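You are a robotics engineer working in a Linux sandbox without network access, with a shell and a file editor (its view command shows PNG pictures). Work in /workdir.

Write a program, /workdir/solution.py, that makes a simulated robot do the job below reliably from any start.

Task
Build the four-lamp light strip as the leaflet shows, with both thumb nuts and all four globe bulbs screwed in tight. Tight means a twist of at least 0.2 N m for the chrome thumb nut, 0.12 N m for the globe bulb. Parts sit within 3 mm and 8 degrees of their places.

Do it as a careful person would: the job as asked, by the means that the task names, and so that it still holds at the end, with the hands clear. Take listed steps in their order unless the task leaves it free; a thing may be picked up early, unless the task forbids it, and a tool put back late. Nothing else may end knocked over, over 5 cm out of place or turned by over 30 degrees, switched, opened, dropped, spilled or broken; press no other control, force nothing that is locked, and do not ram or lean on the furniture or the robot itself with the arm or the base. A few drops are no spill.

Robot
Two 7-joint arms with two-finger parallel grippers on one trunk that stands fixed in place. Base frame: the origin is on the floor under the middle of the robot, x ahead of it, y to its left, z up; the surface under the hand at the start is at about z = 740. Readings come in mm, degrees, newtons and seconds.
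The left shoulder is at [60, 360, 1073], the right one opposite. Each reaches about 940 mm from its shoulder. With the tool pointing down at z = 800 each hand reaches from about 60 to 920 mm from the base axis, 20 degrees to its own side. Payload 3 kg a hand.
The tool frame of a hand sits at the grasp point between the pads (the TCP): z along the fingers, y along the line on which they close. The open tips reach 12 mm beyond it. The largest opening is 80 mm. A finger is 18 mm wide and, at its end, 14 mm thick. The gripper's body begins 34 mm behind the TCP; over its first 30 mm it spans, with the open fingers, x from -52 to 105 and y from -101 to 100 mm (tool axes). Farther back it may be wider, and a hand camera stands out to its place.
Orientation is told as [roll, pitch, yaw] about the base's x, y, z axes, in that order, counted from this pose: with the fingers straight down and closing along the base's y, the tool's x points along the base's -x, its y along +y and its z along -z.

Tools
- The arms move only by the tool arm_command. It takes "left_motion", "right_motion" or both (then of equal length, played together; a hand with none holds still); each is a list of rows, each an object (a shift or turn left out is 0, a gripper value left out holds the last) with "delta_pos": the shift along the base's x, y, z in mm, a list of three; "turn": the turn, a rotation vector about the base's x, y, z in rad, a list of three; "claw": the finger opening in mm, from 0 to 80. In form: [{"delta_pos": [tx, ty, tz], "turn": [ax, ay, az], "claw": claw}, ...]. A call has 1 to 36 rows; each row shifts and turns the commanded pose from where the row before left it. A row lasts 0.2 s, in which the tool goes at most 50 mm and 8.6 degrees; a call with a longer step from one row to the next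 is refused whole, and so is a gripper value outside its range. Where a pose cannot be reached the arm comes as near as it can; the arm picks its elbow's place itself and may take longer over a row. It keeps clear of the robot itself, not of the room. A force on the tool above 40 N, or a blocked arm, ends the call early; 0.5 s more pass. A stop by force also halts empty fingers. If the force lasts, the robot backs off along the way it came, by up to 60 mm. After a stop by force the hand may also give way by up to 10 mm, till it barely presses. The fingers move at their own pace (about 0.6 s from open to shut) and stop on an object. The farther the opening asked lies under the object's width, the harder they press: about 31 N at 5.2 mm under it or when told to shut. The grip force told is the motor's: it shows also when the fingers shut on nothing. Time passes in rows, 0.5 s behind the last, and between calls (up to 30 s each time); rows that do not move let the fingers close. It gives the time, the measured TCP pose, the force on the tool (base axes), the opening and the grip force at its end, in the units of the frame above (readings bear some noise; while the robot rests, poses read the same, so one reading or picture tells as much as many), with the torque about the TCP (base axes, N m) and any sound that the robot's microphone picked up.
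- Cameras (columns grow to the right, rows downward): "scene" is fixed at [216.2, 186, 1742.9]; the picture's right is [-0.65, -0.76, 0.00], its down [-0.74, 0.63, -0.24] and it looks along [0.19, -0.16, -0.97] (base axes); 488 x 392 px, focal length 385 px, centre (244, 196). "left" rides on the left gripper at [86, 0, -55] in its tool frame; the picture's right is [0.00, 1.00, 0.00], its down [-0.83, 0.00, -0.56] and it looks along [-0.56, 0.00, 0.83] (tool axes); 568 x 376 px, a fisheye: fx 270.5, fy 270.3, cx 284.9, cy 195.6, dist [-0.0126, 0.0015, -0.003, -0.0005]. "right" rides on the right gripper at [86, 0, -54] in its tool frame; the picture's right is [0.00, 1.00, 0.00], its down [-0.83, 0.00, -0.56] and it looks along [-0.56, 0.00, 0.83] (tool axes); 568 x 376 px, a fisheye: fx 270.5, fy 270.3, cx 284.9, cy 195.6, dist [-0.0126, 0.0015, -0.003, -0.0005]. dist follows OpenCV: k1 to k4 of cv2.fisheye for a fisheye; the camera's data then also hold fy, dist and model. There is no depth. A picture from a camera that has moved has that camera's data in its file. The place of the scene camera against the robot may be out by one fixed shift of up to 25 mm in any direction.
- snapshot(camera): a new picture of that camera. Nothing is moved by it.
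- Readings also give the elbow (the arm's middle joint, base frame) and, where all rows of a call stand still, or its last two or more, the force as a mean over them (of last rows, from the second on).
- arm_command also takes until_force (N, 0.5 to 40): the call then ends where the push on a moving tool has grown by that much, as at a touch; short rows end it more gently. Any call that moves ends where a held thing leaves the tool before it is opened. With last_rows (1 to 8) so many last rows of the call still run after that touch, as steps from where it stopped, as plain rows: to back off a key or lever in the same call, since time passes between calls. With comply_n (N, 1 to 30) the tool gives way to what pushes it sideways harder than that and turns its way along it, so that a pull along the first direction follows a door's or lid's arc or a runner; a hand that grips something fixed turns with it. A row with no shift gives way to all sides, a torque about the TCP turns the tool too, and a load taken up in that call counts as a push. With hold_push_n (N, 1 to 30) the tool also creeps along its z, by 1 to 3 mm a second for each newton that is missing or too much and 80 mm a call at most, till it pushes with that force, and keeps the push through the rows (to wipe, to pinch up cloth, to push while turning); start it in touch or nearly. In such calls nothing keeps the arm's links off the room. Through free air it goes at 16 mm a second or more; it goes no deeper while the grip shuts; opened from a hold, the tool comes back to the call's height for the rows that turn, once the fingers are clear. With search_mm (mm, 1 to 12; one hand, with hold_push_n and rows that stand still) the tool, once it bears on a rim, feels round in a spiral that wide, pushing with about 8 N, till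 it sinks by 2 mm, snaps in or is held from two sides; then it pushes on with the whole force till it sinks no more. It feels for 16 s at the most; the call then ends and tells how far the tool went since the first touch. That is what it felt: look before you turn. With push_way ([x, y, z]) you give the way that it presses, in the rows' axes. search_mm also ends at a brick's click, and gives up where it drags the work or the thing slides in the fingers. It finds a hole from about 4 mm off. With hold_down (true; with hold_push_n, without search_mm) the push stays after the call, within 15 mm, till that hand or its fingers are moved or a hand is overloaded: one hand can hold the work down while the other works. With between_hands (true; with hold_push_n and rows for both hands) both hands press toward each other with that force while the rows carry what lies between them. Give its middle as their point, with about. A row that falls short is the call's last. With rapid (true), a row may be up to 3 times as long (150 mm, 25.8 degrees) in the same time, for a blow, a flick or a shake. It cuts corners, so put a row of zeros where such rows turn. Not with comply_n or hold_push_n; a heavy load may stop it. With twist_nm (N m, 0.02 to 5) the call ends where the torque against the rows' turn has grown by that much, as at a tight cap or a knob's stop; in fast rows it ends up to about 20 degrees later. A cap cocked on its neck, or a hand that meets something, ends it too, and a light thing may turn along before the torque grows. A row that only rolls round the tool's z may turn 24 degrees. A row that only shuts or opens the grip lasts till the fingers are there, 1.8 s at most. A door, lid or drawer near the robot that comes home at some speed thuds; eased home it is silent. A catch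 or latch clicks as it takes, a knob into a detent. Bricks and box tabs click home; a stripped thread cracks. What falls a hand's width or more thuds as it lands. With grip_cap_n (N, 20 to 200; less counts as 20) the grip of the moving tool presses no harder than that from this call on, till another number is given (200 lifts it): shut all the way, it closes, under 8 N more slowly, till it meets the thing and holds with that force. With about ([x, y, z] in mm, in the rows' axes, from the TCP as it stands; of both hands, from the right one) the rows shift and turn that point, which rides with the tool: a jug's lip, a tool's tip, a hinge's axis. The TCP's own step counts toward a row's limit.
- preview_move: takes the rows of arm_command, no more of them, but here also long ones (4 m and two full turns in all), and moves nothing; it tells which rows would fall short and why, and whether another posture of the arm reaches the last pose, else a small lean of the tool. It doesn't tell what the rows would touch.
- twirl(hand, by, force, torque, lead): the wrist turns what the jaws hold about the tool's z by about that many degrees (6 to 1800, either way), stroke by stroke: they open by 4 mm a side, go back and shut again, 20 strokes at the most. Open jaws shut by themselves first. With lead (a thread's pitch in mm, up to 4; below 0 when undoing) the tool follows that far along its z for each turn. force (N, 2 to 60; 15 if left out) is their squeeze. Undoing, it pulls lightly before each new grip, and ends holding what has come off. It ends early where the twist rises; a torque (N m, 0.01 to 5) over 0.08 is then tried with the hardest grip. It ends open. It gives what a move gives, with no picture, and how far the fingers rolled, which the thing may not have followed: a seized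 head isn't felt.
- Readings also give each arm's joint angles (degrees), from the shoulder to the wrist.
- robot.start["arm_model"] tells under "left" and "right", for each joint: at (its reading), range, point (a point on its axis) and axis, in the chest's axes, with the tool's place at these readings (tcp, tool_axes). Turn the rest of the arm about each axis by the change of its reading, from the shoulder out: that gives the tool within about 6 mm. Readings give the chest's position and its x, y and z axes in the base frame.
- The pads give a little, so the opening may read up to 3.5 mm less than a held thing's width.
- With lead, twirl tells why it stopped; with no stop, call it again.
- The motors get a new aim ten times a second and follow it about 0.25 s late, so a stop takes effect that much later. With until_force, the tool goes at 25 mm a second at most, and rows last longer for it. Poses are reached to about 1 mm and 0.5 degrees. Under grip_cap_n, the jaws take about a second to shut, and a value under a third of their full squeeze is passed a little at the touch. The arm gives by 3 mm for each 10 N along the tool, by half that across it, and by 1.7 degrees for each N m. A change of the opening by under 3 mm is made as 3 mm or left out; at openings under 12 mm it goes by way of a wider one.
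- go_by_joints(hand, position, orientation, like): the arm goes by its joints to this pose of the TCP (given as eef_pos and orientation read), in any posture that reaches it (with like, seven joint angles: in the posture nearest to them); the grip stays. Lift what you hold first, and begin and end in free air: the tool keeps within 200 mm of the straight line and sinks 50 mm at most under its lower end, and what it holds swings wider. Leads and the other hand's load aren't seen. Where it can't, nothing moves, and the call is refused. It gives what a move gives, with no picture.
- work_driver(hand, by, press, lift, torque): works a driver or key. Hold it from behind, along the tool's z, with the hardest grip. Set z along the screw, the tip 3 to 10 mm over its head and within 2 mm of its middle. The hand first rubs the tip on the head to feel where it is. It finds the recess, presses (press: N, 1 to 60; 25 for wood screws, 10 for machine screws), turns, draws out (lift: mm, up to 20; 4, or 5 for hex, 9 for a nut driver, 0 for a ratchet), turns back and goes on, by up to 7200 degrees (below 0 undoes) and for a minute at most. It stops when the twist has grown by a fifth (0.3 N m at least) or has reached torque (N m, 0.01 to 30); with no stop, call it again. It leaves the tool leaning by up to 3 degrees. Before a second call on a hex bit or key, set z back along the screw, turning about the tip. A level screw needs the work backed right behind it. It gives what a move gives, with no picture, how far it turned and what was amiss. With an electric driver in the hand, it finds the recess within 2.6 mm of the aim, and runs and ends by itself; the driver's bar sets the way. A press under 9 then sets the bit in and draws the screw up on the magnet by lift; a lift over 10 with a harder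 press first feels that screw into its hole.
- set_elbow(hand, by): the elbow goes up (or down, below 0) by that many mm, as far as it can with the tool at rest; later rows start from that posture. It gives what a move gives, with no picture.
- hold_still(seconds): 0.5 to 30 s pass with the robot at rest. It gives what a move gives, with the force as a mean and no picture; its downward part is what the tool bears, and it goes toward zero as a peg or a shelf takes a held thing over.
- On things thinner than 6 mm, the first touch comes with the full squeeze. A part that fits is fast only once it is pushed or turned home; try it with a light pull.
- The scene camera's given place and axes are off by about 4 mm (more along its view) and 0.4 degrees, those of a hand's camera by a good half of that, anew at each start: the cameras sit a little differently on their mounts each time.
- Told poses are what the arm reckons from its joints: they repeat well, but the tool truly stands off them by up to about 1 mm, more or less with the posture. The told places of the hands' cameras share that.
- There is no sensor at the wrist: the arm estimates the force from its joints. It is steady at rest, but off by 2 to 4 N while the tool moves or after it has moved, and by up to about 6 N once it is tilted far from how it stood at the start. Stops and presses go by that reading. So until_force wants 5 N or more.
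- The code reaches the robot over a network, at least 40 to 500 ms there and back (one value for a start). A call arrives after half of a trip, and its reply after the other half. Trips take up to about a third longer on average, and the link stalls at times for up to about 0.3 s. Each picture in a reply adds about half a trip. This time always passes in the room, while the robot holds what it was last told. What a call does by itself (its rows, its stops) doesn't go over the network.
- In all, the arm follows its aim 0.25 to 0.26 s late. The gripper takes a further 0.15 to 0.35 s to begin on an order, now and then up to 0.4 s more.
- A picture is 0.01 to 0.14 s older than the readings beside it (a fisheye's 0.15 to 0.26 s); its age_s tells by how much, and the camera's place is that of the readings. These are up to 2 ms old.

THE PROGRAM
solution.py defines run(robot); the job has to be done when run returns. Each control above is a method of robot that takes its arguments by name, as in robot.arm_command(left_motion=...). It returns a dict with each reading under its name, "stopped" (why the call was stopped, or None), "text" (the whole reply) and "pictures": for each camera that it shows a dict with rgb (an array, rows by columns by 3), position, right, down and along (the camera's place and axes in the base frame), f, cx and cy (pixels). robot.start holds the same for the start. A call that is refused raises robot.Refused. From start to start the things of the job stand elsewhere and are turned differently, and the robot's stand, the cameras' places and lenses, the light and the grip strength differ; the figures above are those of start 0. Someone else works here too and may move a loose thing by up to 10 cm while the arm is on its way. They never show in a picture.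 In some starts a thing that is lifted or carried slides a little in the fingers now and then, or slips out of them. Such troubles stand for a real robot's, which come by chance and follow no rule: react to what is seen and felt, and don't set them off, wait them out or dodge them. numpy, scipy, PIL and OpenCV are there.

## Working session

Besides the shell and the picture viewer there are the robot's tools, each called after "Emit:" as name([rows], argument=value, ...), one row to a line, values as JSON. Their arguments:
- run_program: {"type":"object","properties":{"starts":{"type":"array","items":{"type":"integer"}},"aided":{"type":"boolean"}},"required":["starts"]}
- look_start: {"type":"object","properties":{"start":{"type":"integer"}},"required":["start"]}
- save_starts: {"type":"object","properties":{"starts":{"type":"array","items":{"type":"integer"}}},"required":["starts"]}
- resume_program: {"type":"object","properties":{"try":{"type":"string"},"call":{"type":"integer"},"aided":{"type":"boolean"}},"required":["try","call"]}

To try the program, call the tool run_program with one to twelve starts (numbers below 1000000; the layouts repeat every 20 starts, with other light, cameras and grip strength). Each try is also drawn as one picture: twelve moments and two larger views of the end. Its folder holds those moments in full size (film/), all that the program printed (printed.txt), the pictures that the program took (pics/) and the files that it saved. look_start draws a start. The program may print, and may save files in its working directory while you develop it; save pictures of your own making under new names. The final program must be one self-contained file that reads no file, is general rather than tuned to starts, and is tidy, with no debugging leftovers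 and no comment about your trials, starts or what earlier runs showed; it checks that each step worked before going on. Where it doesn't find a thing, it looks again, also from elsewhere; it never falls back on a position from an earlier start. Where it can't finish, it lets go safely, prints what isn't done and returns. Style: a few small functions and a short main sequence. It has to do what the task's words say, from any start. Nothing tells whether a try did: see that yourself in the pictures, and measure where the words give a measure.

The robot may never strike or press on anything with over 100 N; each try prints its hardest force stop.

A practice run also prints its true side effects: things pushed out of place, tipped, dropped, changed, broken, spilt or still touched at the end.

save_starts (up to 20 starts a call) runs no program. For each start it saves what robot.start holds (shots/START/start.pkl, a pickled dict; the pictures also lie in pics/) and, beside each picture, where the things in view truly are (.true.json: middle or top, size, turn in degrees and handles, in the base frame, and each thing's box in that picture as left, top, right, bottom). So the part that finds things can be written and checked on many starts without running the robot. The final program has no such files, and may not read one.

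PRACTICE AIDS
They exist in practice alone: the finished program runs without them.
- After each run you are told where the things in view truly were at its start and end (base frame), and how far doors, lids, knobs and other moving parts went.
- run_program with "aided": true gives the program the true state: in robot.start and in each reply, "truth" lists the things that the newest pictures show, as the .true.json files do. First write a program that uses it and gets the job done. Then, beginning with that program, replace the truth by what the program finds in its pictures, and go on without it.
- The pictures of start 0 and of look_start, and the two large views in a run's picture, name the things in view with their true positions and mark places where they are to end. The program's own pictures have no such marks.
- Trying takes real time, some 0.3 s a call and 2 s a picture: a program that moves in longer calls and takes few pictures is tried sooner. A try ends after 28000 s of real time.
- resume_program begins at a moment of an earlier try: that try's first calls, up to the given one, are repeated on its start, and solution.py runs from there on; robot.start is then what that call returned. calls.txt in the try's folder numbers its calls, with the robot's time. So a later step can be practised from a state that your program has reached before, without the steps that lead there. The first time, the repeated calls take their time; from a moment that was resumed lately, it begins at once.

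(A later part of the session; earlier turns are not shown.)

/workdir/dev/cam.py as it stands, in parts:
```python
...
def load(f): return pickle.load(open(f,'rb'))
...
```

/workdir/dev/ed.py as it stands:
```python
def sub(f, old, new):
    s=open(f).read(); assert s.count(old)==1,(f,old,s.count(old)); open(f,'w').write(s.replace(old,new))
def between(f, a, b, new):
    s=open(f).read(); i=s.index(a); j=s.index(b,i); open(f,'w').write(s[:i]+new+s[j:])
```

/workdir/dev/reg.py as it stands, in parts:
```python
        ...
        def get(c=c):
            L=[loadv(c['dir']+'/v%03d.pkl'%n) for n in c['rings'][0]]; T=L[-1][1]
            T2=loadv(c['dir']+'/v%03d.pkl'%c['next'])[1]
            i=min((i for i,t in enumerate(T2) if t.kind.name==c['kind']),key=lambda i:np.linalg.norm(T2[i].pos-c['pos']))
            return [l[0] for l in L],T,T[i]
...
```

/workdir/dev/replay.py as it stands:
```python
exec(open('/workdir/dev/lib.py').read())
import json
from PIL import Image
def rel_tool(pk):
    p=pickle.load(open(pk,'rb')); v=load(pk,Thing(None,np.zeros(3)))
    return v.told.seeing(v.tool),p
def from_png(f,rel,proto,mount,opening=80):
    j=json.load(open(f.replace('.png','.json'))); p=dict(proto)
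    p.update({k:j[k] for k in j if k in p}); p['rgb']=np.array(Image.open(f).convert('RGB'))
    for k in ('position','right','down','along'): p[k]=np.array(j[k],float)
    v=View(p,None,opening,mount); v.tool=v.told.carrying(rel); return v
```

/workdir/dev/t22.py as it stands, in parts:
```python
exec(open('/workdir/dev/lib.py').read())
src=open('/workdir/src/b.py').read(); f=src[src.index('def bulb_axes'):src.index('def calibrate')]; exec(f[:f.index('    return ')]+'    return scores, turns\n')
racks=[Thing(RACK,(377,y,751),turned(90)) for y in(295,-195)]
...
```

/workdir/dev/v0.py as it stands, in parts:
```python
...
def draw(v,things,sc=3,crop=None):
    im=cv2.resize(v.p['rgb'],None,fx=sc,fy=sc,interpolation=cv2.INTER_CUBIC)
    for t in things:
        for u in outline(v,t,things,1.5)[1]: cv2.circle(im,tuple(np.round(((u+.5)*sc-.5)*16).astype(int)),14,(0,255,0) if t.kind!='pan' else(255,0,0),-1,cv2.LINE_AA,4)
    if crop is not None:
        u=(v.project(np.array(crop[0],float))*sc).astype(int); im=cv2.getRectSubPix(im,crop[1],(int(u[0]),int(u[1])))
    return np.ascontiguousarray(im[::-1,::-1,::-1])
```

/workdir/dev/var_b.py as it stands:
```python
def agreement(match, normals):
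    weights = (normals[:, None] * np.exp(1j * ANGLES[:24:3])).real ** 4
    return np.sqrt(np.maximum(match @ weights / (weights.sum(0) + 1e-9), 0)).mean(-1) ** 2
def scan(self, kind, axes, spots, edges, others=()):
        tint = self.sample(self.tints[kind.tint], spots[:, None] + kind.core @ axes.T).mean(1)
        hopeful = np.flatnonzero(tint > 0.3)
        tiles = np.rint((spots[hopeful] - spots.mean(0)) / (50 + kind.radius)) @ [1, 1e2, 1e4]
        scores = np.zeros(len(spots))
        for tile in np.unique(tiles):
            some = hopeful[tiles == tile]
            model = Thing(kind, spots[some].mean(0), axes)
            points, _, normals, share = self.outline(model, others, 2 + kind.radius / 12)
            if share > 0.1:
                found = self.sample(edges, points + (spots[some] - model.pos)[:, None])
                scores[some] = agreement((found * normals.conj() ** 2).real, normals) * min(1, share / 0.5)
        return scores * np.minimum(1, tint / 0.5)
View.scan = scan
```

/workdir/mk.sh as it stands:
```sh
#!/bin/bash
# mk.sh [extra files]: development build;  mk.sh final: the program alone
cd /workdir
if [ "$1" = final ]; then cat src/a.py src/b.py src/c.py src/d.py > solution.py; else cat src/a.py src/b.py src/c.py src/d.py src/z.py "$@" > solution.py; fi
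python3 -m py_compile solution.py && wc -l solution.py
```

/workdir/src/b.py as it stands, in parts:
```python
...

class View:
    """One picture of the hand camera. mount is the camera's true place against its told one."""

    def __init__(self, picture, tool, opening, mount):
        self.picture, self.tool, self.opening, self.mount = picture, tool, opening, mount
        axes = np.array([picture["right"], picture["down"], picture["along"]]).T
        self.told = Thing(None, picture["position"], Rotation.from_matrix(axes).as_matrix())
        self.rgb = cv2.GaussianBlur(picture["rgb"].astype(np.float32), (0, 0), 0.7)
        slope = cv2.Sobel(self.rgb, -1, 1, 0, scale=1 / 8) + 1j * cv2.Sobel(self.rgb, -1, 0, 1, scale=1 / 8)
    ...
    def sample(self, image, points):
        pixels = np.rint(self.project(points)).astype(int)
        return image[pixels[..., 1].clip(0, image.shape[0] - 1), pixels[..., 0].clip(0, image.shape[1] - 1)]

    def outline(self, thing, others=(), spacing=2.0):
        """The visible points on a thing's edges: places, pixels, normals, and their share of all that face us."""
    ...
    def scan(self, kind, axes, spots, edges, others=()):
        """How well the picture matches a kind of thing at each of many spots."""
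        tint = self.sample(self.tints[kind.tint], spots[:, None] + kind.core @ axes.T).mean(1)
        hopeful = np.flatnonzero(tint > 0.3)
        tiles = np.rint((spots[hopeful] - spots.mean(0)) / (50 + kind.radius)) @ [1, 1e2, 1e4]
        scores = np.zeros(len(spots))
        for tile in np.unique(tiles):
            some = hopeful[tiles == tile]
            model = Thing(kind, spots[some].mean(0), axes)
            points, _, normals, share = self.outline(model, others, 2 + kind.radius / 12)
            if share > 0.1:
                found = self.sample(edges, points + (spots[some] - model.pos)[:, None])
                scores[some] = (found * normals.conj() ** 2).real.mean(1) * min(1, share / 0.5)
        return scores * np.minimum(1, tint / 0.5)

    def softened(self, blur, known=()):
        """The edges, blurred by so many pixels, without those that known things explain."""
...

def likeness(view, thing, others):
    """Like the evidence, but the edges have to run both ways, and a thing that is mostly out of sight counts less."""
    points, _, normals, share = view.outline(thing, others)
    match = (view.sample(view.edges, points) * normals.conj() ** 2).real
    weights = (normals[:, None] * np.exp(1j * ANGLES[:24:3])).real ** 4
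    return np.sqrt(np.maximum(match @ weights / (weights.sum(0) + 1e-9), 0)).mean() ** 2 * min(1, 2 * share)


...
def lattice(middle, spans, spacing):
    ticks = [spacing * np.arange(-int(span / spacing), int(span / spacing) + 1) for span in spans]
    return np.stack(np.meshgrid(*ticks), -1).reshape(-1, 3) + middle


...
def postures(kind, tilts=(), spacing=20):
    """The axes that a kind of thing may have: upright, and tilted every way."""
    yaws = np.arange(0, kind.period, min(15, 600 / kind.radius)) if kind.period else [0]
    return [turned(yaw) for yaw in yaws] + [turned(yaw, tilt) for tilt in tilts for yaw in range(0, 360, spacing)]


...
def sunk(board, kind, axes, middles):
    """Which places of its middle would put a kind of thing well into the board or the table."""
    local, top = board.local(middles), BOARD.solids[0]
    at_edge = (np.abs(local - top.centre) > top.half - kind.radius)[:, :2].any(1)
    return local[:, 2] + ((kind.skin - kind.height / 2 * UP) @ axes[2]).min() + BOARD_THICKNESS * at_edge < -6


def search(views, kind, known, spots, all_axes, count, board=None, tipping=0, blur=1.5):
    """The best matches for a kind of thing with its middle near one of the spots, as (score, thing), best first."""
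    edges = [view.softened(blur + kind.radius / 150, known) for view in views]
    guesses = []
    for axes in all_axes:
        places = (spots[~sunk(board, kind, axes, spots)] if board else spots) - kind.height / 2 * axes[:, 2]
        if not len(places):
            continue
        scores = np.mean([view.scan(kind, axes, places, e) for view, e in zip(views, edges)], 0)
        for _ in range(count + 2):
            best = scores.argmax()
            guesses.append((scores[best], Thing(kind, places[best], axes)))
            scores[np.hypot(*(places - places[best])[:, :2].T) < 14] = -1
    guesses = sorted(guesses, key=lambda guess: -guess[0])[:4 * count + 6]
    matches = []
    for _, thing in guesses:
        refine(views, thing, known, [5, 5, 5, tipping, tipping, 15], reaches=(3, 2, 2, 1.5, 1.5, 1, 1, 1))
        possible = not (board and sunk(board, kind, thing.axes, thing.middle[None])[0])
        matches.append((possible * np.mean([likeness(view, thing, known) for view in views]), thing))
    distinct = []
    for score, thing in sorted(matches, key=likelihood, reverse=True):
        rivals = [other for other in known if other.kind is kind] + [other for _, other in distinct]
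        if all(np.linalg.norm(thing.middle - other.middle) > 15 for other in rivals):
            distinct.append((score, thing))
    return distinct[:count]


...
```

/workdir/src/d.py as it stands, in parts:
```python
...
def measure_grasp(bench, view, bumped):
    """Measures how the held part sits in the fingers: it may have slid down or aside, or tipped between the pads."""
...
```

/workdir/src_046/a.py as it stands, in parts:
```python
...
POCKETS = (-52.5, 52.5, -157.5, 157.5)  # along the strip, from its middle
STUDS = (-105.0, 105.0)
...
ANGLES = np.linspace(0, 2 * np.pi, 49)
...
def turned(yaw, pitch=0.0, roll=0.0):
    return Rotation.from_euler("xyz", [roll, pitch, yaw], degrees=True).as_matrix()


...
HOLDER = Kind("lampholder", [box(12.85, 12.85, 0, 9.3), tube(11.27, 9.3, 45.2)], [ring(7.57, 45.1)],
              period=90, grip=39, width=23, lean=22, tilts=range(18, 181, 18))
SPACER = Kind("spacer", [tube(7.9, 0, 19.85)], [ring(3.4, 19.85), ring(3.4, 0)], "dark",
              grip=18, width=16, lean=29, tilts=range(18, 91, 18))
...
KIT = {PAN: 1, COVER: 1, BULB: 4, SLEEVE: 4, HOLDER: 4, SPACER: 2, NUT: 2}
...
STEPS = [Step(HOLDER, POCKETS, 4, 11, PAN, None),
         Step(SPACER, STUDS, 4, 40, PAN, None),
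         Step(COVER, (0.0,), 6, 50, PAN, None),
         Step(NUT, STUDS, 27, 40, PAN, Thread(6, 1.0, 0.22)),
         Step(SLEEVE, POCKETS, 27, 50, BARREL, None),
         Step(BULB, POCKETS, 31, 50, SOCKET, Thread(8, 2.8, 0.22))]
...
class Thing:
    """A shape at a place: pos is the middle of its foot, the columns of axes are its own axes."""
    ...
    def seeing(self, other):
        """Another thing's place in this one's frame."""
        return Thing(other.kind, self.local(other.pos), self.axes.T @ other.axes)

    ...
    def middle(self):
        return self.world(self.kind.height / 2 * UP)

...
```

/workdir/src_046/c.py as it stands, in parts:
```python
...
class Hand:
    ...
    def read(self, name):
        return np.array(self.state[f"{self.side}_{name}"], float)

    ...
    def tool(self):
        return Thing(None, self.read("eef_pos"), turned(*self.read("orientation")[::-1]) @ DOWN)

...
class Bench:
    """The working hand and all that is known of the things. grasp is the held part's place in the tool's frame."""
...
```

```bash
cd /workdir && python3 - <<'E'
import pickle,numpy as np
C=[c for c in pickle.load(open('/workdir/dev/cases.pkl','rb')) if c['true'] is not None and c['dir'][5:8]>='039' and c['rings']]
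seen=set(); names=['116/0','116/1']; n={}
for c in C:
    key=(c['dir'],c['kind'],tuple(np.round(c['true']/6)))
    if key in seen: continue
    seen.add(key); k=(c['kind'],c['ttilt']>10); n[k]=n.get(k,0)+1
    if not k[1] and n[k]%2==0: continue
    if c['kind']=='cover' and c['ttilt']>100 and n[k]>3: continue
    names.append(c['dir'][5:]+'/%d'%c['rings'][0][0])
print(len(names),n); open('/tmp/sel','w').write(' '.join(names))
E
(SEL=/tmp/sel python3 dev/reg.py dev/var_b.py /tmp/reg_b 0 1 & SEL=/tmp/sel python3 dev/reg.py dev/var_old.py /tmp/reg_old 0 1; wait) > /tmp/reg.log 2>&1; tail -3 /tmp/reg.log
```

```text
121 {('lampholder', False): 39, ('lampholder', True): 24, ('sleeve', False): 14, ('spacer', True): 16, ('spacer', False): 8, ('cover', False): 5, ('thumb nut', True): 11, ('thumb nut', False): 14, ('sleeve', True): 6, ('bulb', True): 13, ('cover', True): 25, ('bulb', False): 6}
Still running in the background as job /tmp/bash_jobs.1000/2f3be40b494b (pid 8143).
```

```bash
cd /workdir && wc -l /tmp/reg_b /tmp/reg_old; cat > dev/cmp.py <<'E'
import sys
R=[{l.split()[0]:l.split() for l in open(f)} for f in sys.argv[1:]]
def verdict(r):
    s,d=float(r[2]),float(r[3]); good=d<(30 if r[1]=='bulb' else 8)
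    return ('OK' if good else 'WRONG') if s>0.38 else ('faint' if good and s>0.25 else 'miss')
import collections
keys=[k for k in R[0] if all(k in r for r in R)]
for r in R: print(collections.Counter(verdict(r[k]) for k in keys), 'time',sum(float(r[k][7]) for k in keys))
for k in keys:
    if any(verdict(r[k])!='OK' for r in R): print(k,R[0][k][1],R[0][k][8:],'tt',R[0][k][6],*[(verdict(r[k]),*r[k][2:6]) for r in R])
E
python3 dev/cmp.py /tmp/reg_old /tmp/reg_b
```

```text
  45 /tmp/reg_b
  57 /tmp/reg_old
 102 total
Counter({'OK': 42, 'faint': 2, 'WRONG': 1}) time 885.0
Counter({'OK': 44, 'faint': 1}) time 1190.0
116/0 lampholder ['488.0', '101.6', '780.5'] tt 19 ('WRONG', '0.41', '9.5', '-34.3', '175') ('OK', '0.42', '0.0', '-0.2', '19')
116/1 lampholder ['488.0', '101.6', '780.5'] tt 19 ('faint', '0.34', '2.4', '-5.5', '25') ('faint', '0.38', '0.5', '0.2', '21')
039_start1/136 sleeve ['403.0', '239.0', '768.0'] tt 90 ('faint', '0.28', '3.0', '-19.8', '92') ('OK', '0.46', '0.9', '-2.4', '90')
```

```bash
cd /workdir && sleep 500; wc -l /tmp/reg_b /tmp/reg_old; python3 dev/cmp.py /tmp/reg_old /tmp/reg_b
```

```text
  118 /tmp/reg_b
  118 /tmp/reg_old
  236 total
Counter({'OK': 112, 'WRONG': 2, 'faint': 2, 'miss': 2}) time 2135.0
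Counter({'OK': 114, 'faint': 2, 'WRONG': 1, 'miss': 1}) time 2742.0
116/0 lampholder ['488.0', '101.6', '780.5'] tt 19 ('WRONG', '0.41', '9.5', '-34.3', '175') ('OK', '0.42', '0.0', '-0.2', '19')
116/1 lampholder ['488.0', '101.6', '780.5'] tt 19 ('faint', '0.34', '2.4', '-5.5', '25') ('faint', '0.38', '0.5', '0.2', '21')
039_start1/136 sleeve ['403.0', '239.0', '768.0'] tt 90 ('faint', '0.28', '3.0', '-19.8', '92') ('OK', '0.46', '0.9', '-2.4', '90')
043_start6/164 sleeve ['427.0', '-115.0', '768.0'] tt 90 ('miss', '0.28', '87.6', '12.8', '89') ('OK', '0.47', '0.5', '-1.9', '91')
044_start1/141 sleeve ['437.0', '-105.0', '768.0'] tt 90 ('OK', '0.47', '0.9', '-1.8', '89') ('faint', '0.29', '1.1', '-5.2', '22')
044_start1/147 bulb ['418.0', '502.0', '764.0'] tt 85 ('WRONG', '0.83', '88.2', '-10.1', '35') ('WRONG', '0.82', '68.6', '-0.9', '86')
045_start9/176 bulb ['338.0', '489.0', '760.0'] tt 66 ('miss', '0.14', '248.5', '13.8', '90') ('miss', '0.09', '310.7', '30.6', '0')
```

```bash
cd /workdir && cat > dev/var_dbg.py <<'E'
exec(open('dev/var_b.py').read())
osearch=search
def search(*a,**k):
    t0=time.time(); r=osearch(*a,**k); print('  %.0fs'%(time.time()-t0),[('%.2f'%s,t.middle,round(t.tilt)) for s,t in r])
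    cv2.imwrite('/tmp/m.png',np.hstack([draw(v,[r[0][1]],4,(r[0][1].middle,(500,500))) for v in a[0]]))
    return r
orefine=refine
def refine(v,t,*a,**k):
    m,ti,ya=t.middle,t.tilt,t.yaw; orefine(v,t,*a,**k); print('     ',m,round(ti),round(ya),'->',t.middle,round(t.tilt),round(t.yaw),'%.2f'%np.mean([likeness(x,t,a[0]) for x in v]),sunk(board,t.kind,t.axes,t.middle[None]))
E
echo 044_start1/141 > /tmp/sel1; SEL=/tmp/sel1 python3 dev/reg.py dev/var_dbg.py /tmp/o0 0 1
```

```text
      [ 437.1  -104.29  764.85] 18 -60 -> [ 436.85 -104.11  762.74] 22 -63 0.22 [False]
      [ 437.1  -104.29  764.85] 18 -90 -> [ 436.21 -104.31  762.84] 22 -92 0.29 [False]
      [ 437.1  -104.29  764.85] 18 90 -> [ 437.31 -105.14  764.7 ] 19 92 0.24 [False]
      [ 437.1  -104.29  760.64] 0 0 -> [ 437.8  -103.98  760.3 ] 1 0 0.22 [False]
      [ 437.1  -108.5   769.06] 90 -90 -> [ 436.94 -108.49  768.71] 87 -88 0.26 [False]
      [ 437.1  -104.29  764.85] 18 120 -> [ 438.07 -104.42  763.77] 16 118 0.26 [False]
      [ 437.1  -104.29  764.85] 90 117 -> [ 437.8  -104.55  764.28] 88 113 0.19 [False]
      [ 437.1  -104.29  773.27] 18 150 -> [ 438.22 -104.22  772.32] 14 148 0.26 [False]
      [ 437.1  -104.29  764.85] 90 -63 -> [ 437.07 -105.    764.4 ] 91 120 0.19 [False]
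      [ 437.1  -104.29  769.06] 90 90 -> [ 438.22 -104.79  765.86] 89 101 0.25 [False]
      [ 437.1  -104.29  764.85] 18 -120 -> [ 437.64 -104.75  761.4 ] 16 -119 0.23 [False]
      [ 437.1  -104.29  764.85] 18 60 -> [ 437.65 -104.98  765.58] 21 60 0.20 [False]
      [ 437.1  -104.29  769.06] 18 180 -> [ 437.79 -104.42  767.2 ] 18 -178 0.20 [False]
      [ 437.1  -104.29  764.85] 18 -30 -> [ 437.98 -104.09  761.15] 20 -32 0.21 [ True]
      [ 437.1  -104.29  769.06] 18 -150 -> [ 438.07 -105.21  767.04] 17 -152 0.19 [False]
      [479.23 -20.04 794.34] 18 -120 -> [478.49 -20.6  797.63] 23 -123 0.21 [False]
      [ 432.89 -104.29  764.85] 90 0 -> [ 434.23 -104.66  763.34] 83 1 0.19 [False]
      [483.44  -7.4  781.7 ] 90 -90 -> [485.02  -7.07 779.36] 91 94 0.03 [False]
  6s [('0.29', array([ 436.21, -104.31,  762.84]), 22), ('0.21', array([478.49, -20.6 , 797.63]), 23)]
      [ 436.21 -104.31  762.84] 18 -80 -> [ 436.14 -104.08  761.94] 22 -79 0.28 [ True]
      [ 436.21 -104.31  765.84] 54 100 -> [ 436.86 -103.21  766.18] 54 102 0.27 [False]
      [ 436.21 -104.31  762.84] 18 -60 -> [ 436.2  -104.03  761.66] 20 -59 0.27 [ True]
      [ 436.21 -104.31  765.84] 36 -80 -> [ 435.64 -104.26  764.5 ] 33 -80 0.27 [False]
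      [ 436.21 -104.31  768.84] 18 80 -> [ 436.71 -104.74  768.2 ] 17 77 0.23 [False]
      [ 436.21 -104.31  768.84] 72 100 -> [ 436.72 -104.48  769.46] 74 102 0.28 [False]
      [ 436.21 -104.31  765.84] 36 -60 -> [ 436.53 -104.1   764.21] 35 -61 0.25 [False]
      [ 439.21 -107.31  765.84] 36 100 -> [ 439.8  -107.17  765.88] 34 99 0.25 [False]
      [ 436.21 -104.31  762.84] 18 -100 -> [ 436.4  -104.92  760.8 ] 16 -102 0.26 [False]
      [ 436.21 -107.31  765.84] 54 -80 -> [ 435.8  -107.41  764.71] 57 -79 0.26 [ True]
      [ 436.21 -101.31  768.84] 0 0 -> [ 436.72 -101.59  768.67] 0 0 0.26 [False]
      [ 439.21 -104.31  768.84] 36 120 -> [ 439.65 -104.12  768.32] 34 119 0.27 [False]
      [ 436.21 -104.31  765.84] 54 -60 -> [ 435.73 -104.16  767.77] 54 -59 0.25 [False]
      [ 436.21 -104.31  768.84] 72 120 -> [ 437.42 -104.09  768.04] 75 123 0.22 [False]
  2s [('0.26', array([ 436.72, -101.59,  768.67]), 0)]
```

View /tmp/m.png

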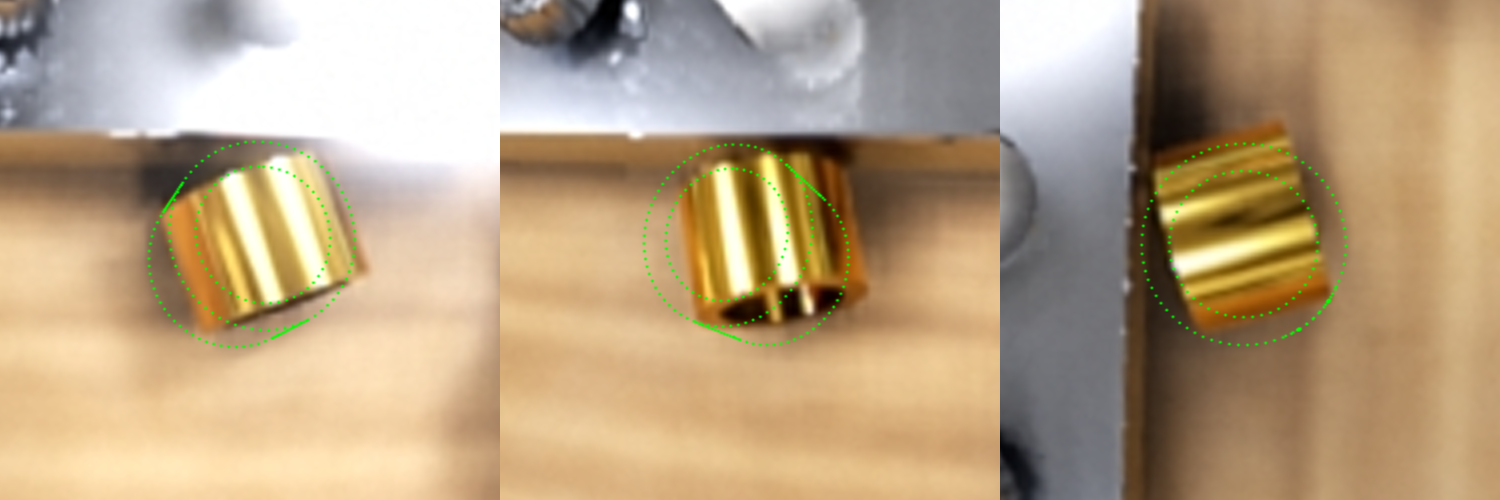

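```bash
cd /workdir && cat > dev/var_dbg.py <<'E'
oscan=View.scan
exec(open('dev/var_b.py').read())
def search_anyhow(views,kind,known,spots,board):
    edges=[v.softened(1.5+kind.radius/150,known) for v in views]
    spots=lattice(np.array([436.21,-104.31,762.84]),[9,9,9],3)
    for name,f in (('old',oscan),('new',scan)):
        rows=[]
        for axes in postures(kind,kind.tilts):
            sp=spots[~sunk(board,kind,axes,spots)]; places=sp-kind.height/2*axes[:,2]
            sc=np.mean([f(v,kind,axes,places,e) for v,e in zip(views,edges)],0); t=Thing(kind,places[sc.argmax()],axes)
            rows.append((sc.max(),t))
        rows.sort(key=lambda r:-r[0])
        for i,(s,t) in enumerate(rows):
            if i<3 or t.tilt>80:
                m,ya,ti=t.middle,t.yaw,t.tilt
                refine(views, t, known, [5, 5, 5, 15, 15, 15], reaches=(3, 2, 2, 1.5, 1.5, 1, 1, 1))
                print(name,i,'%.3f'%s,m,round(ti),round(np.degrees(np.arctan2(t.axes[1,2],t.axes[0,2]))),'%.2f'%np.mean([likeness(x,t,known) for x in views]))
    return rows[0]
E
SEL=/tmp/sel1 python3 dev/reg.py dev/var_dbg.py /tmp/o0 0 1
```

```text
old 0 0.226 [ 436.21 -104.31  762.84] 18 -74 0.27
old 1 0.221 [ 436.21 -104.31  765.84] 54 104 0.27
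old 2 0.212 [ 436.21 -104.31  762.84] 18 -73 0.26
old 3 0.205 [ 439.21 -110.31  762.84] 90 -82 0.21
old 12 0.198 [ 436.21 -110.31  771.84] 90 100 0.27
old 15 0.193 [ 436.21 -104.31  765.84] 90 -164 0.47
old 18 0.187 [ 439.21 -104.31  762.84] 90 -59 0.20
old 21 0.184 [ 439.21 -104.31  762.84] 90 121 0.20
old 22 0.184 [ 436.21 -104.31  768.84] 90 16 0.48
old 32 0.170 [ 433.21 -104.31  762.84] 90 179 0.19
old 38 0.162 [ 439.21 -107.31  762.84] 90 81 0.23
old 41 0.156 [ 433.21 -104.31  765.84] 90 -1 0.20
old 42 0.156 [ 439.21 -107.31  765.84] 90 -99 0.22
old 62 0.097 [433.21 -98.31 771.84] 90 166 0.11
old 63 0.093 [433.21 -98.31 768.84] 90 -17 0.09
old 68 0.090 [ 433.21 -101.31  762.84] 90 141 0.08
old 69 0.090 [ 433.21 -101.31  762.84] 90 -39 0.09
old 76 0.067 [433.21 -95.31 762.84] 90 32 0.12
old 80 0.058 [439.21 -98.31 768.84] 90 59 0.07
old 82 0.055 [433.21 -95.31 762.84] 90 -147 0.09
old 84 0.053 [ 442.21 -113.31  765.84] 90 -119 0.07
new 0 0.218 [ 436.21 -104.31  762.84] 18 -74 0.27
new 1 0.205 [ 436.21 -104.31  765.84] 54 104 0.27
new 2 0.202 [ 436.21 -104.31  762.84] 18 -73 0.26
new 13 0.188 [ 439.21 -107.31  762.84] 90 -79 0.25
new 16 0.182 [ 439.21 -110.31  765.84] 90 100 0.27
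new 18 0.181 [ 436.21 -104.31  765.84] 90 -164 0.47
new 27 0.169 [ 436.21 -104.31  768.84] 90 16 0.48
new 31 0.163 [ 436.21 -104.31  768.84] 90 -61 0.21
new 34 0.162 [ 436.21 -104.31  765.84] 90 119 0.19
new 37 0.156 [ 433.21 -104.31  762.84] 90 179 0.19
new 38 0.152 [ 439.21 -107.31  762.84] 90 81 0.23
new 41 0.143 [ 439.21 -107.31  765.84] 90 -99 0.22
new 45 0.136 [ 433.21 -104.31  765.84] 90 -1 0.20
new 64 0.078 [ 433.21 -101.31  762.84] 90 168 0.10
new 65 0.078 [ 433.21 -101.31  762.84] 90 141 0.08
new 66 0.077 [433.21 -95.31 762.84] 90 32 0.12
new 67 0.074 [ 439.21 -104.31  762.84] 90 -42 0.12
new 74 0.067 [ 433.21 -101.31  762.84] 90 -9 0.12
new 78 0.062 [433.21 -95.31 762.84] 90 -147 0.09
new 79 0.058 [439.21 -98.31 762.84] 90 57 0.05
new 85 0.050 [439.21 -98.31 762.84] 90 -122 0.05
```

```bash
cd /workdir && python3 - <<'E'
exec(open('dev/ed.py').read())
sub('src/b.py','''                scores[some] = (found * normals.conj() ** 2).real.mean(1) * min(1, share / 0.5)
''','''                scores[some] = agreement(found, normals) * min(1, share / 0.5)
''')
sub('src/b.py','''class View:''','''def agreement(edges, normals):
    """How well edges run along an outline (0 to 1). They have to do so in all its directions, not just in one."""
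    weights = (normals[:, None] * np.exp(1j * ANGLES[:24:3])).real ** 4
    match = (edges * normals.conj() ** 2).real @ weights / (weights.sum(0) + 1e-9)
    return np.sqrt(np.maximum(match, 0)).mean(-1) ** 2


class View:''')
between('src/b.py','def likeness','def refine','''def likeness(view, thing, others):
    """How well a picture agrees with a thing's outline. A thing that is mostly out of sight counts less."""
    points, _, normals, share = view.outline(thing, others)
    return agreement(view.sample(view.edges, points), normals) * min(1, 2 * share)


''')
sub('src/b.py','[:4 * count + 6]','[:40]')
E
cat > dev/ab.py <<'E'
# old against new: surveys and in-hand measurements on recorded views
import sys,os,pickle,glob,time,types,numpy as np
os.environ['OMP_NUM_THREADS']='1'
def mod(d):
    m=types.ModuleType('m'); exec(''.join(open(f'{d}/{x}.py').read() for x in 'abcd'),m.__dict__); m.cv2.setNumThreads(1)
    m.KINDS={k.name:k for k in m.__dict__.values() if isinstance(k,m.Kind)}; return m
np.set_printoptions(precision=2,suppress=True,linewidth=170)
M=[mod('src_046'),mod('src')]
def loadv(m,f):
    p=pickle.load(open(f,'rb')); st=p['state']
    v=m.View(p,m.Thing(None,st['left_eef_pos'],m.turned(*st['left_orientation'][::-1])@m.DOWN),st['left_opening'],m.Thing(None,*p['mount']))
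    T=[m.Thing(m.KINDS[n],a,b) for n,a,b in p['things']]
    return v,T,(T[p['held']] if p['held'] is not None else None),st
if sys.argv[1]=='survey':
  for d in sorted(glob.glob('runs/046_start*'))+sorted(glob.glob('runs/047_start*'))+sorted(glob.glob('runs/045_start*')):
    out=[]
    for m in M:
        views=[loadv(m,d+'/v%03d.pkl'%i)[0] for i in range(3)]; found=[]; sc=[]; t0=time.time()
        for kind,count in m.KIT.items():
            spots=m.lattice([500,0,752+kind.height/2],[280,450,0],2.5+kind.radius/80)
            ms=m.search(views[1:2] if kind.radius>100 else views,kind,found,spots,m.postures(kind),count)
            found+=[t for s,t in ms if s>m.SURE]; sc.append(min(s for s,t in ms))
        out.append(found); print(d,len(found),np.array(sc),'%.0fs'%(time.time()-t0),flush=True)
    print('   max diff %.1f'%max(min(np.linalg.norm(a.pos-b.pos) for b in out[1] if b.kind.name==a.kind.name) for a in out[0]),flush=True)
else:
  rng=np.random.default_rng(0); import collections; E=collections.defaultdict(list)
  for f in sorted(glob.glob('runs/046_start*/v*.pkl')):
    p=pickle.load(open(f,'rb'))
    if p['held'] is None: continue
    slide=rng.uniform(0,8); res=[]
    for m in M:
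        r=[]
        for bumped,s in ((False,0),(False,slide),(True,slide)):
            v,T,held,st=loadv(m,f); b=m.Bench.__new__(m.Bench); b.things,b.held=T,held
            b.hand=types.SimpleNamespace(angles=np.array(st['left_orientation'][::-1])); b.grasp=v.tool.seeing(held); b.grasp.pos[2]-=s
            m.measure_grasp(b,v,bumped); r.append(b.grasp.pos)
        res.append(r)
    e=[np.linalg.norm(x-res[0][0]) for r in res for x in r]; E[held.kind.name].append(e)
    if max(e)>1.5: print(f,held.kind.name,'%.1f'%slide,np.array(e),flush=True)
  for k,e in E.items(): print(k,len(e),np.mean(e,0),(np.array(e)>1.5).sum(0))
E
(python3 dev/ab.py survey > /tmp/ab_s 2>&1 & python3 dev/ab.py grasp > /tmp/ab_g 2>&1; wait); cat /tmp/ab_s /tmp/ab_g
```

```text
Still running in the background as job /tmp/bash_jobs.1000/91c4449b10d1 (pid 8964).
```

```bash
cat /tmp/ab_s /tmp/ab_g
```

```text
runs/046_start100 18 [0.6  0.72 0.56 0.65 0.54 0.76 0.54] 31s
runs/046_start100 18 [0.6  0.72 0.56 0.65 0.54 0.76 0.54] 44s
   max diff 0.3
runs/046_start101 18 [0.6  0.73 0.56 0.68 0.56 0.78 0.61] 32s
runs/046_start101 18 [0.6  0.73 0.56 0.68 0.56 0.78 0.61] 46s
   max diff 0.0
runs/046_start102 18 [0.63 0.72 0.58 0.65 0.51 0.77 0.57] 30s
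runs/046_start102 18 [0.63 0.72 0.58 0.65 0.51 0.77 0.57] 34s
   max diff 0.1
runs/046_start103 18 [0.58 0.67 0.56 0.6  0.51 0.74 0.53] 31s
runs/046_start103 18 [0.58 0.67 0.56 0.6  0.51 0.74 0.53] 34s
   max diff 0.0
runs/046_start104 18 [0.56 0.7  0.56 0.63 0.52 0.74 0.56] 28s
runs/046_start104 18 [0.56 0.7  0.56 0.63 0.52 0.74 0.56] 33s
   max diff 0.0
runs/046_start105 18 [0.59 0.72 0.56 0.67 0.52 0.76 0.62] 29s
runs/046_start105 18 [0.59 0.72 0.56 0.67 0.52 0.76 0.62] 34s
   max diff 0.0
runs/046_start106 18 [0.6  0.75 0.56 0.67 0.58 0.8  0.57] 29s
runs/046_start106 18 [0.6  0.75 0.56 0.67 0.58 0.8  0.57] 34s
   max diff 0.0
runs/046_start107 18 [0.61 0.73 0.56 0.68 0.55 0.78 0.55] 29s
runs/046_start107 18 [0.61 0.73 0.56 0.68 0.56 0.78 0.55] 34s
   max diff 0.2
runs/046_start108 18 [0.6  0.76 0.57 0.68 0.57 0.78 0.56] 31s
runs/046_start108 18 [0.6  0.76 0.57 0.68 0.57 0.78 0.56] 35s
   max diff 0.0
runs/046_start109 18 [0.6  0.74 0.56 0.67 0.53 0.76 0.6 ] 28s
runs/046_start109 18 [0.6  0.74 0.56 0.67 0.53 0.76 0.6 ] 32s
   max diff 0.0
runs/047_start0 18 [0.56 0.73 0.56 0.63 0.48 0.75 0.53] 29s
runs/047_start0 18 [0.56 0.73 0.56 0.63 0.48 0.75 0.53] 34s
   max diff 0.1
runs/047_start13 18 [0.59 0.72 0.57 0.66 0.55 0.78 0.6 ] 31s
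runs/047_start13 18 [0.59 0.72 0.57 0.66 0.55 0.78 0.6 ] 35s
   max diff 1.0
runs/047_start16 18 [0.6  0.7  0.57 0.66 0.52 0.78 0.58] 30s
runs/047_start16 18 [0.6  0.7  0.57 0.66 0.52 0.78 0.58] 34s
   max diff 0.0
runs/047_start19 18 [0.62 0.7  0.57 0.68 0.54 0.77 0.54] 30s
runs/047_start19 18 [0.62 0.7  0.57 0.68 0.54 0.77 0.54] 34s
   max diff 0.0
runs/047_start3 18 [0.57 0.77 0.56 0.68 0.55 0.78 0.61] 29s
runs/047_start3 18 [0.57 0.77 0.56 0.68 0.55 0.78 0.61] 35s
   max diff 0.0
runs/047_start8 18 [0.62 0.76 0.56 0.67 0.53 0.78 0.59] 29s
runs/047_start8 18 [0.62 0.76 0.56 0.67 0.53 0.78 0.59] 34s
   max diff 0.0
runs/045_start3 18 [0.55 0.75 0.56 0.68 0.54 0.79 0.62] 29s
runs/045_start3 18 [0.55 0.75 0.56 0.68 0.54 0.79 0.62] 33s
   max diff 0.1
runs/045_start4 18 [0.6  0.72 0.57 0.64 0.53 0.78 0.53] 29s
runs/045_start4 18 [0.6  0.72 0.57 0.64 0.53 0.78 0.53] 33s
   max diff 0.0
runs/045_start7 18 [0.6  0.74 0.56 0.67 0.53 0.77 0.61] 28s
runs/046_start100/v030.pkl spacer 7.3 [0.   0.   0.3  0.   0.   1.71]
runs/046_start100/v041.pkl thumb nut 4.3 [0.   0.07 0.07 0.   4.31 4.31]
runs/046_start101/v084.pkl bulb 5.8 [0.   0.01 1.6  0.   0.01 1.6 ]
runs/046_start102/v022.pkl lampholder 7.1 [0.   0.12 1.96 0.   0.12 1.96]
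runs/046_start102/v035.pkl cover 2.6 [0.   2.44 2.44 0.   0.39 0.39]
runs/046_start102/v039.pkl thumb nut 4.8 [0.   0.01 0.01 0.   5.07 5.07]
runs/046_start102/v042.pkl thumb nut 2.7 [0.   1.71 1.71 0.   1.71 1.71]
runs/046_start102/v043.pkl thumb nut 3.1 [0.   1.69 1.69 0.   1.69 1.69]
runs/046_start102/v044.pkl thumb nut 7.1 [0.   8.12 8.12 0.   8.12 8.12]
runs/046_start102/v059.pkl sleeve 6.7 [0.   0.02 1.66 0.   0.02 1.66]
runs/046_start103/v038.pkl thumb nut 0.7 [0.   2.01 2.01 0.   0.17 0.17]
runs/046_start104/v014.pkl lampholder 5.0 [0.   0.01 1.78 0.   0.01 1.78]
runs/046_start104/v041.pkl thumb nut 4.2 [0.   0.06 0.06 0.   3.9  3.9 ]
runs/046_start104/v058.pkl sleeve 5.7 [0.   0.02 2.69 0.   0.02 2.23]
runs/046_start104/v059.pkl sleeve 7.5 [0.   0.01 2.46 0.   0.01 2.46]
runs/046_start105/v027.pkl lampholder 1.2 [0.   0.09 2.04 0.   0.09 2.04]
runs/046_start105/v037.pkl spacer 3.8 [0.  0.  1.7 0.  0.  1.7]
runs/046_start105/v048.pkl thumb nut 7.4 [0.   1.63 1.63 0.   1.24 1.24]
runs/046_start106/v041.pkl thumb nut 2.8 [0.   1.97 1.97 0.   1.97 1.97]
runs/046_start106/v061.pkl sleeve 4.5 [0.   0.01 1.77 0.   0.01 1.77]
runs/046_start107/v046.pkl thumb nut 7.7 [0.   8.63 8.63 0.   8.63 8.63]
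runs/046_start107/v078.pkl bulb 7.3 [0.   0.02 1.68 0.   0.02 1.68]
runs/046_start108/v014.pkl lampholder 3.3 [0.   1.91 0.67 0.   1.91 0.67]
runs/046_start108/v070.pkl bulb 3.9 [0.   0.02 1.75 0.   0.02 1.75]
runs/046_start109/v019.pkl lampholder 2.2 [0.   1.64 3.53 0.   1.64 3.53]
runs/046_start109/v031.pkl spacer 4.1 [0.   0.02 1.36 0.   0.02 2.26]
runs/046_start109/v032.pkl spacer 2.8 [0.   0.04 1.37 0.   0.04 1.86]
runs/046_start109/v047.pkl thumb nut 7.0 [0.   7.35 7.35 0.   7.35 7.35]
runs/046_start109/v071.pkl bulb 6.0 [0.   0.02 1.73 0.   0.02 1.73]
lampholder 43 [0.   0.15 0.76 0.   0.15 0.76] [0 2 4 0 2 4]
spacer 21 [0.   0.02 0.48 0.   0.02 0.7 ] [0 0 1 0 0 4]
cover 10 [0.   0.44 0.43 0.   0.23 0.23] [0 1 1 0 0 0]
thumb nut 24 [0.   1.49 1.49 0.   1.94 1.94] [0 8 8 0 9 9]
sleeve 45 [0.   0.01 0.63 0.   0.01 0.62] [0 0 4 0 0 4]
bulb 40 [0.   0.07 0.76 0.   0.07 0.78] [0 0 4 0 0 4]
```

```bash
cd /workdir && cat dev/c_drop2.py dev/c_drop.py; kill -- -$(cat /tmp/bash_jobs.1000/91c4449b10d1/pid) 2>/dev/null
sed "s/_cut\[0\] = ('up'.*/_cut[0] = ('across', _rng.uniform(0.8, 1.0))/" dev/e_drop2.py > dev/e_drop3.py; grep -n "across" dev/e_drop3.py
cat > dev/c_drop3.py <<'E'
DROP = {HOLDER: POCKETS, SPACER: STUDS}
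del STEPS[3:]
E
./mk.sh dev/c_drop3.py dev/e_drop3.py
```

```text
DROP = {COVER: (0.0,), NUT: STUDS, BULB: POCKETS}
DROP = {HOLDER: POCKETS, SPACER: STUDS, COVER: (0.0,), NUT: STUDS, SLEEVE: POCKETS[1:3]}; TILTS = [0, 10, 20]; SHARES = [0, 0.15, 0.3, 0.5, 0.7]; HEIGHTS = [40, 55]
5:        pos = np.array(pos, float); across = np.linalg.norm((pos - h.pos)[:2]) > 20
7:        if across or which == 'up':
20:        _dropped.add(key); _cut[0] = ('across', _rng.uniform(0.8, 1.0))
1259 solution.py
```

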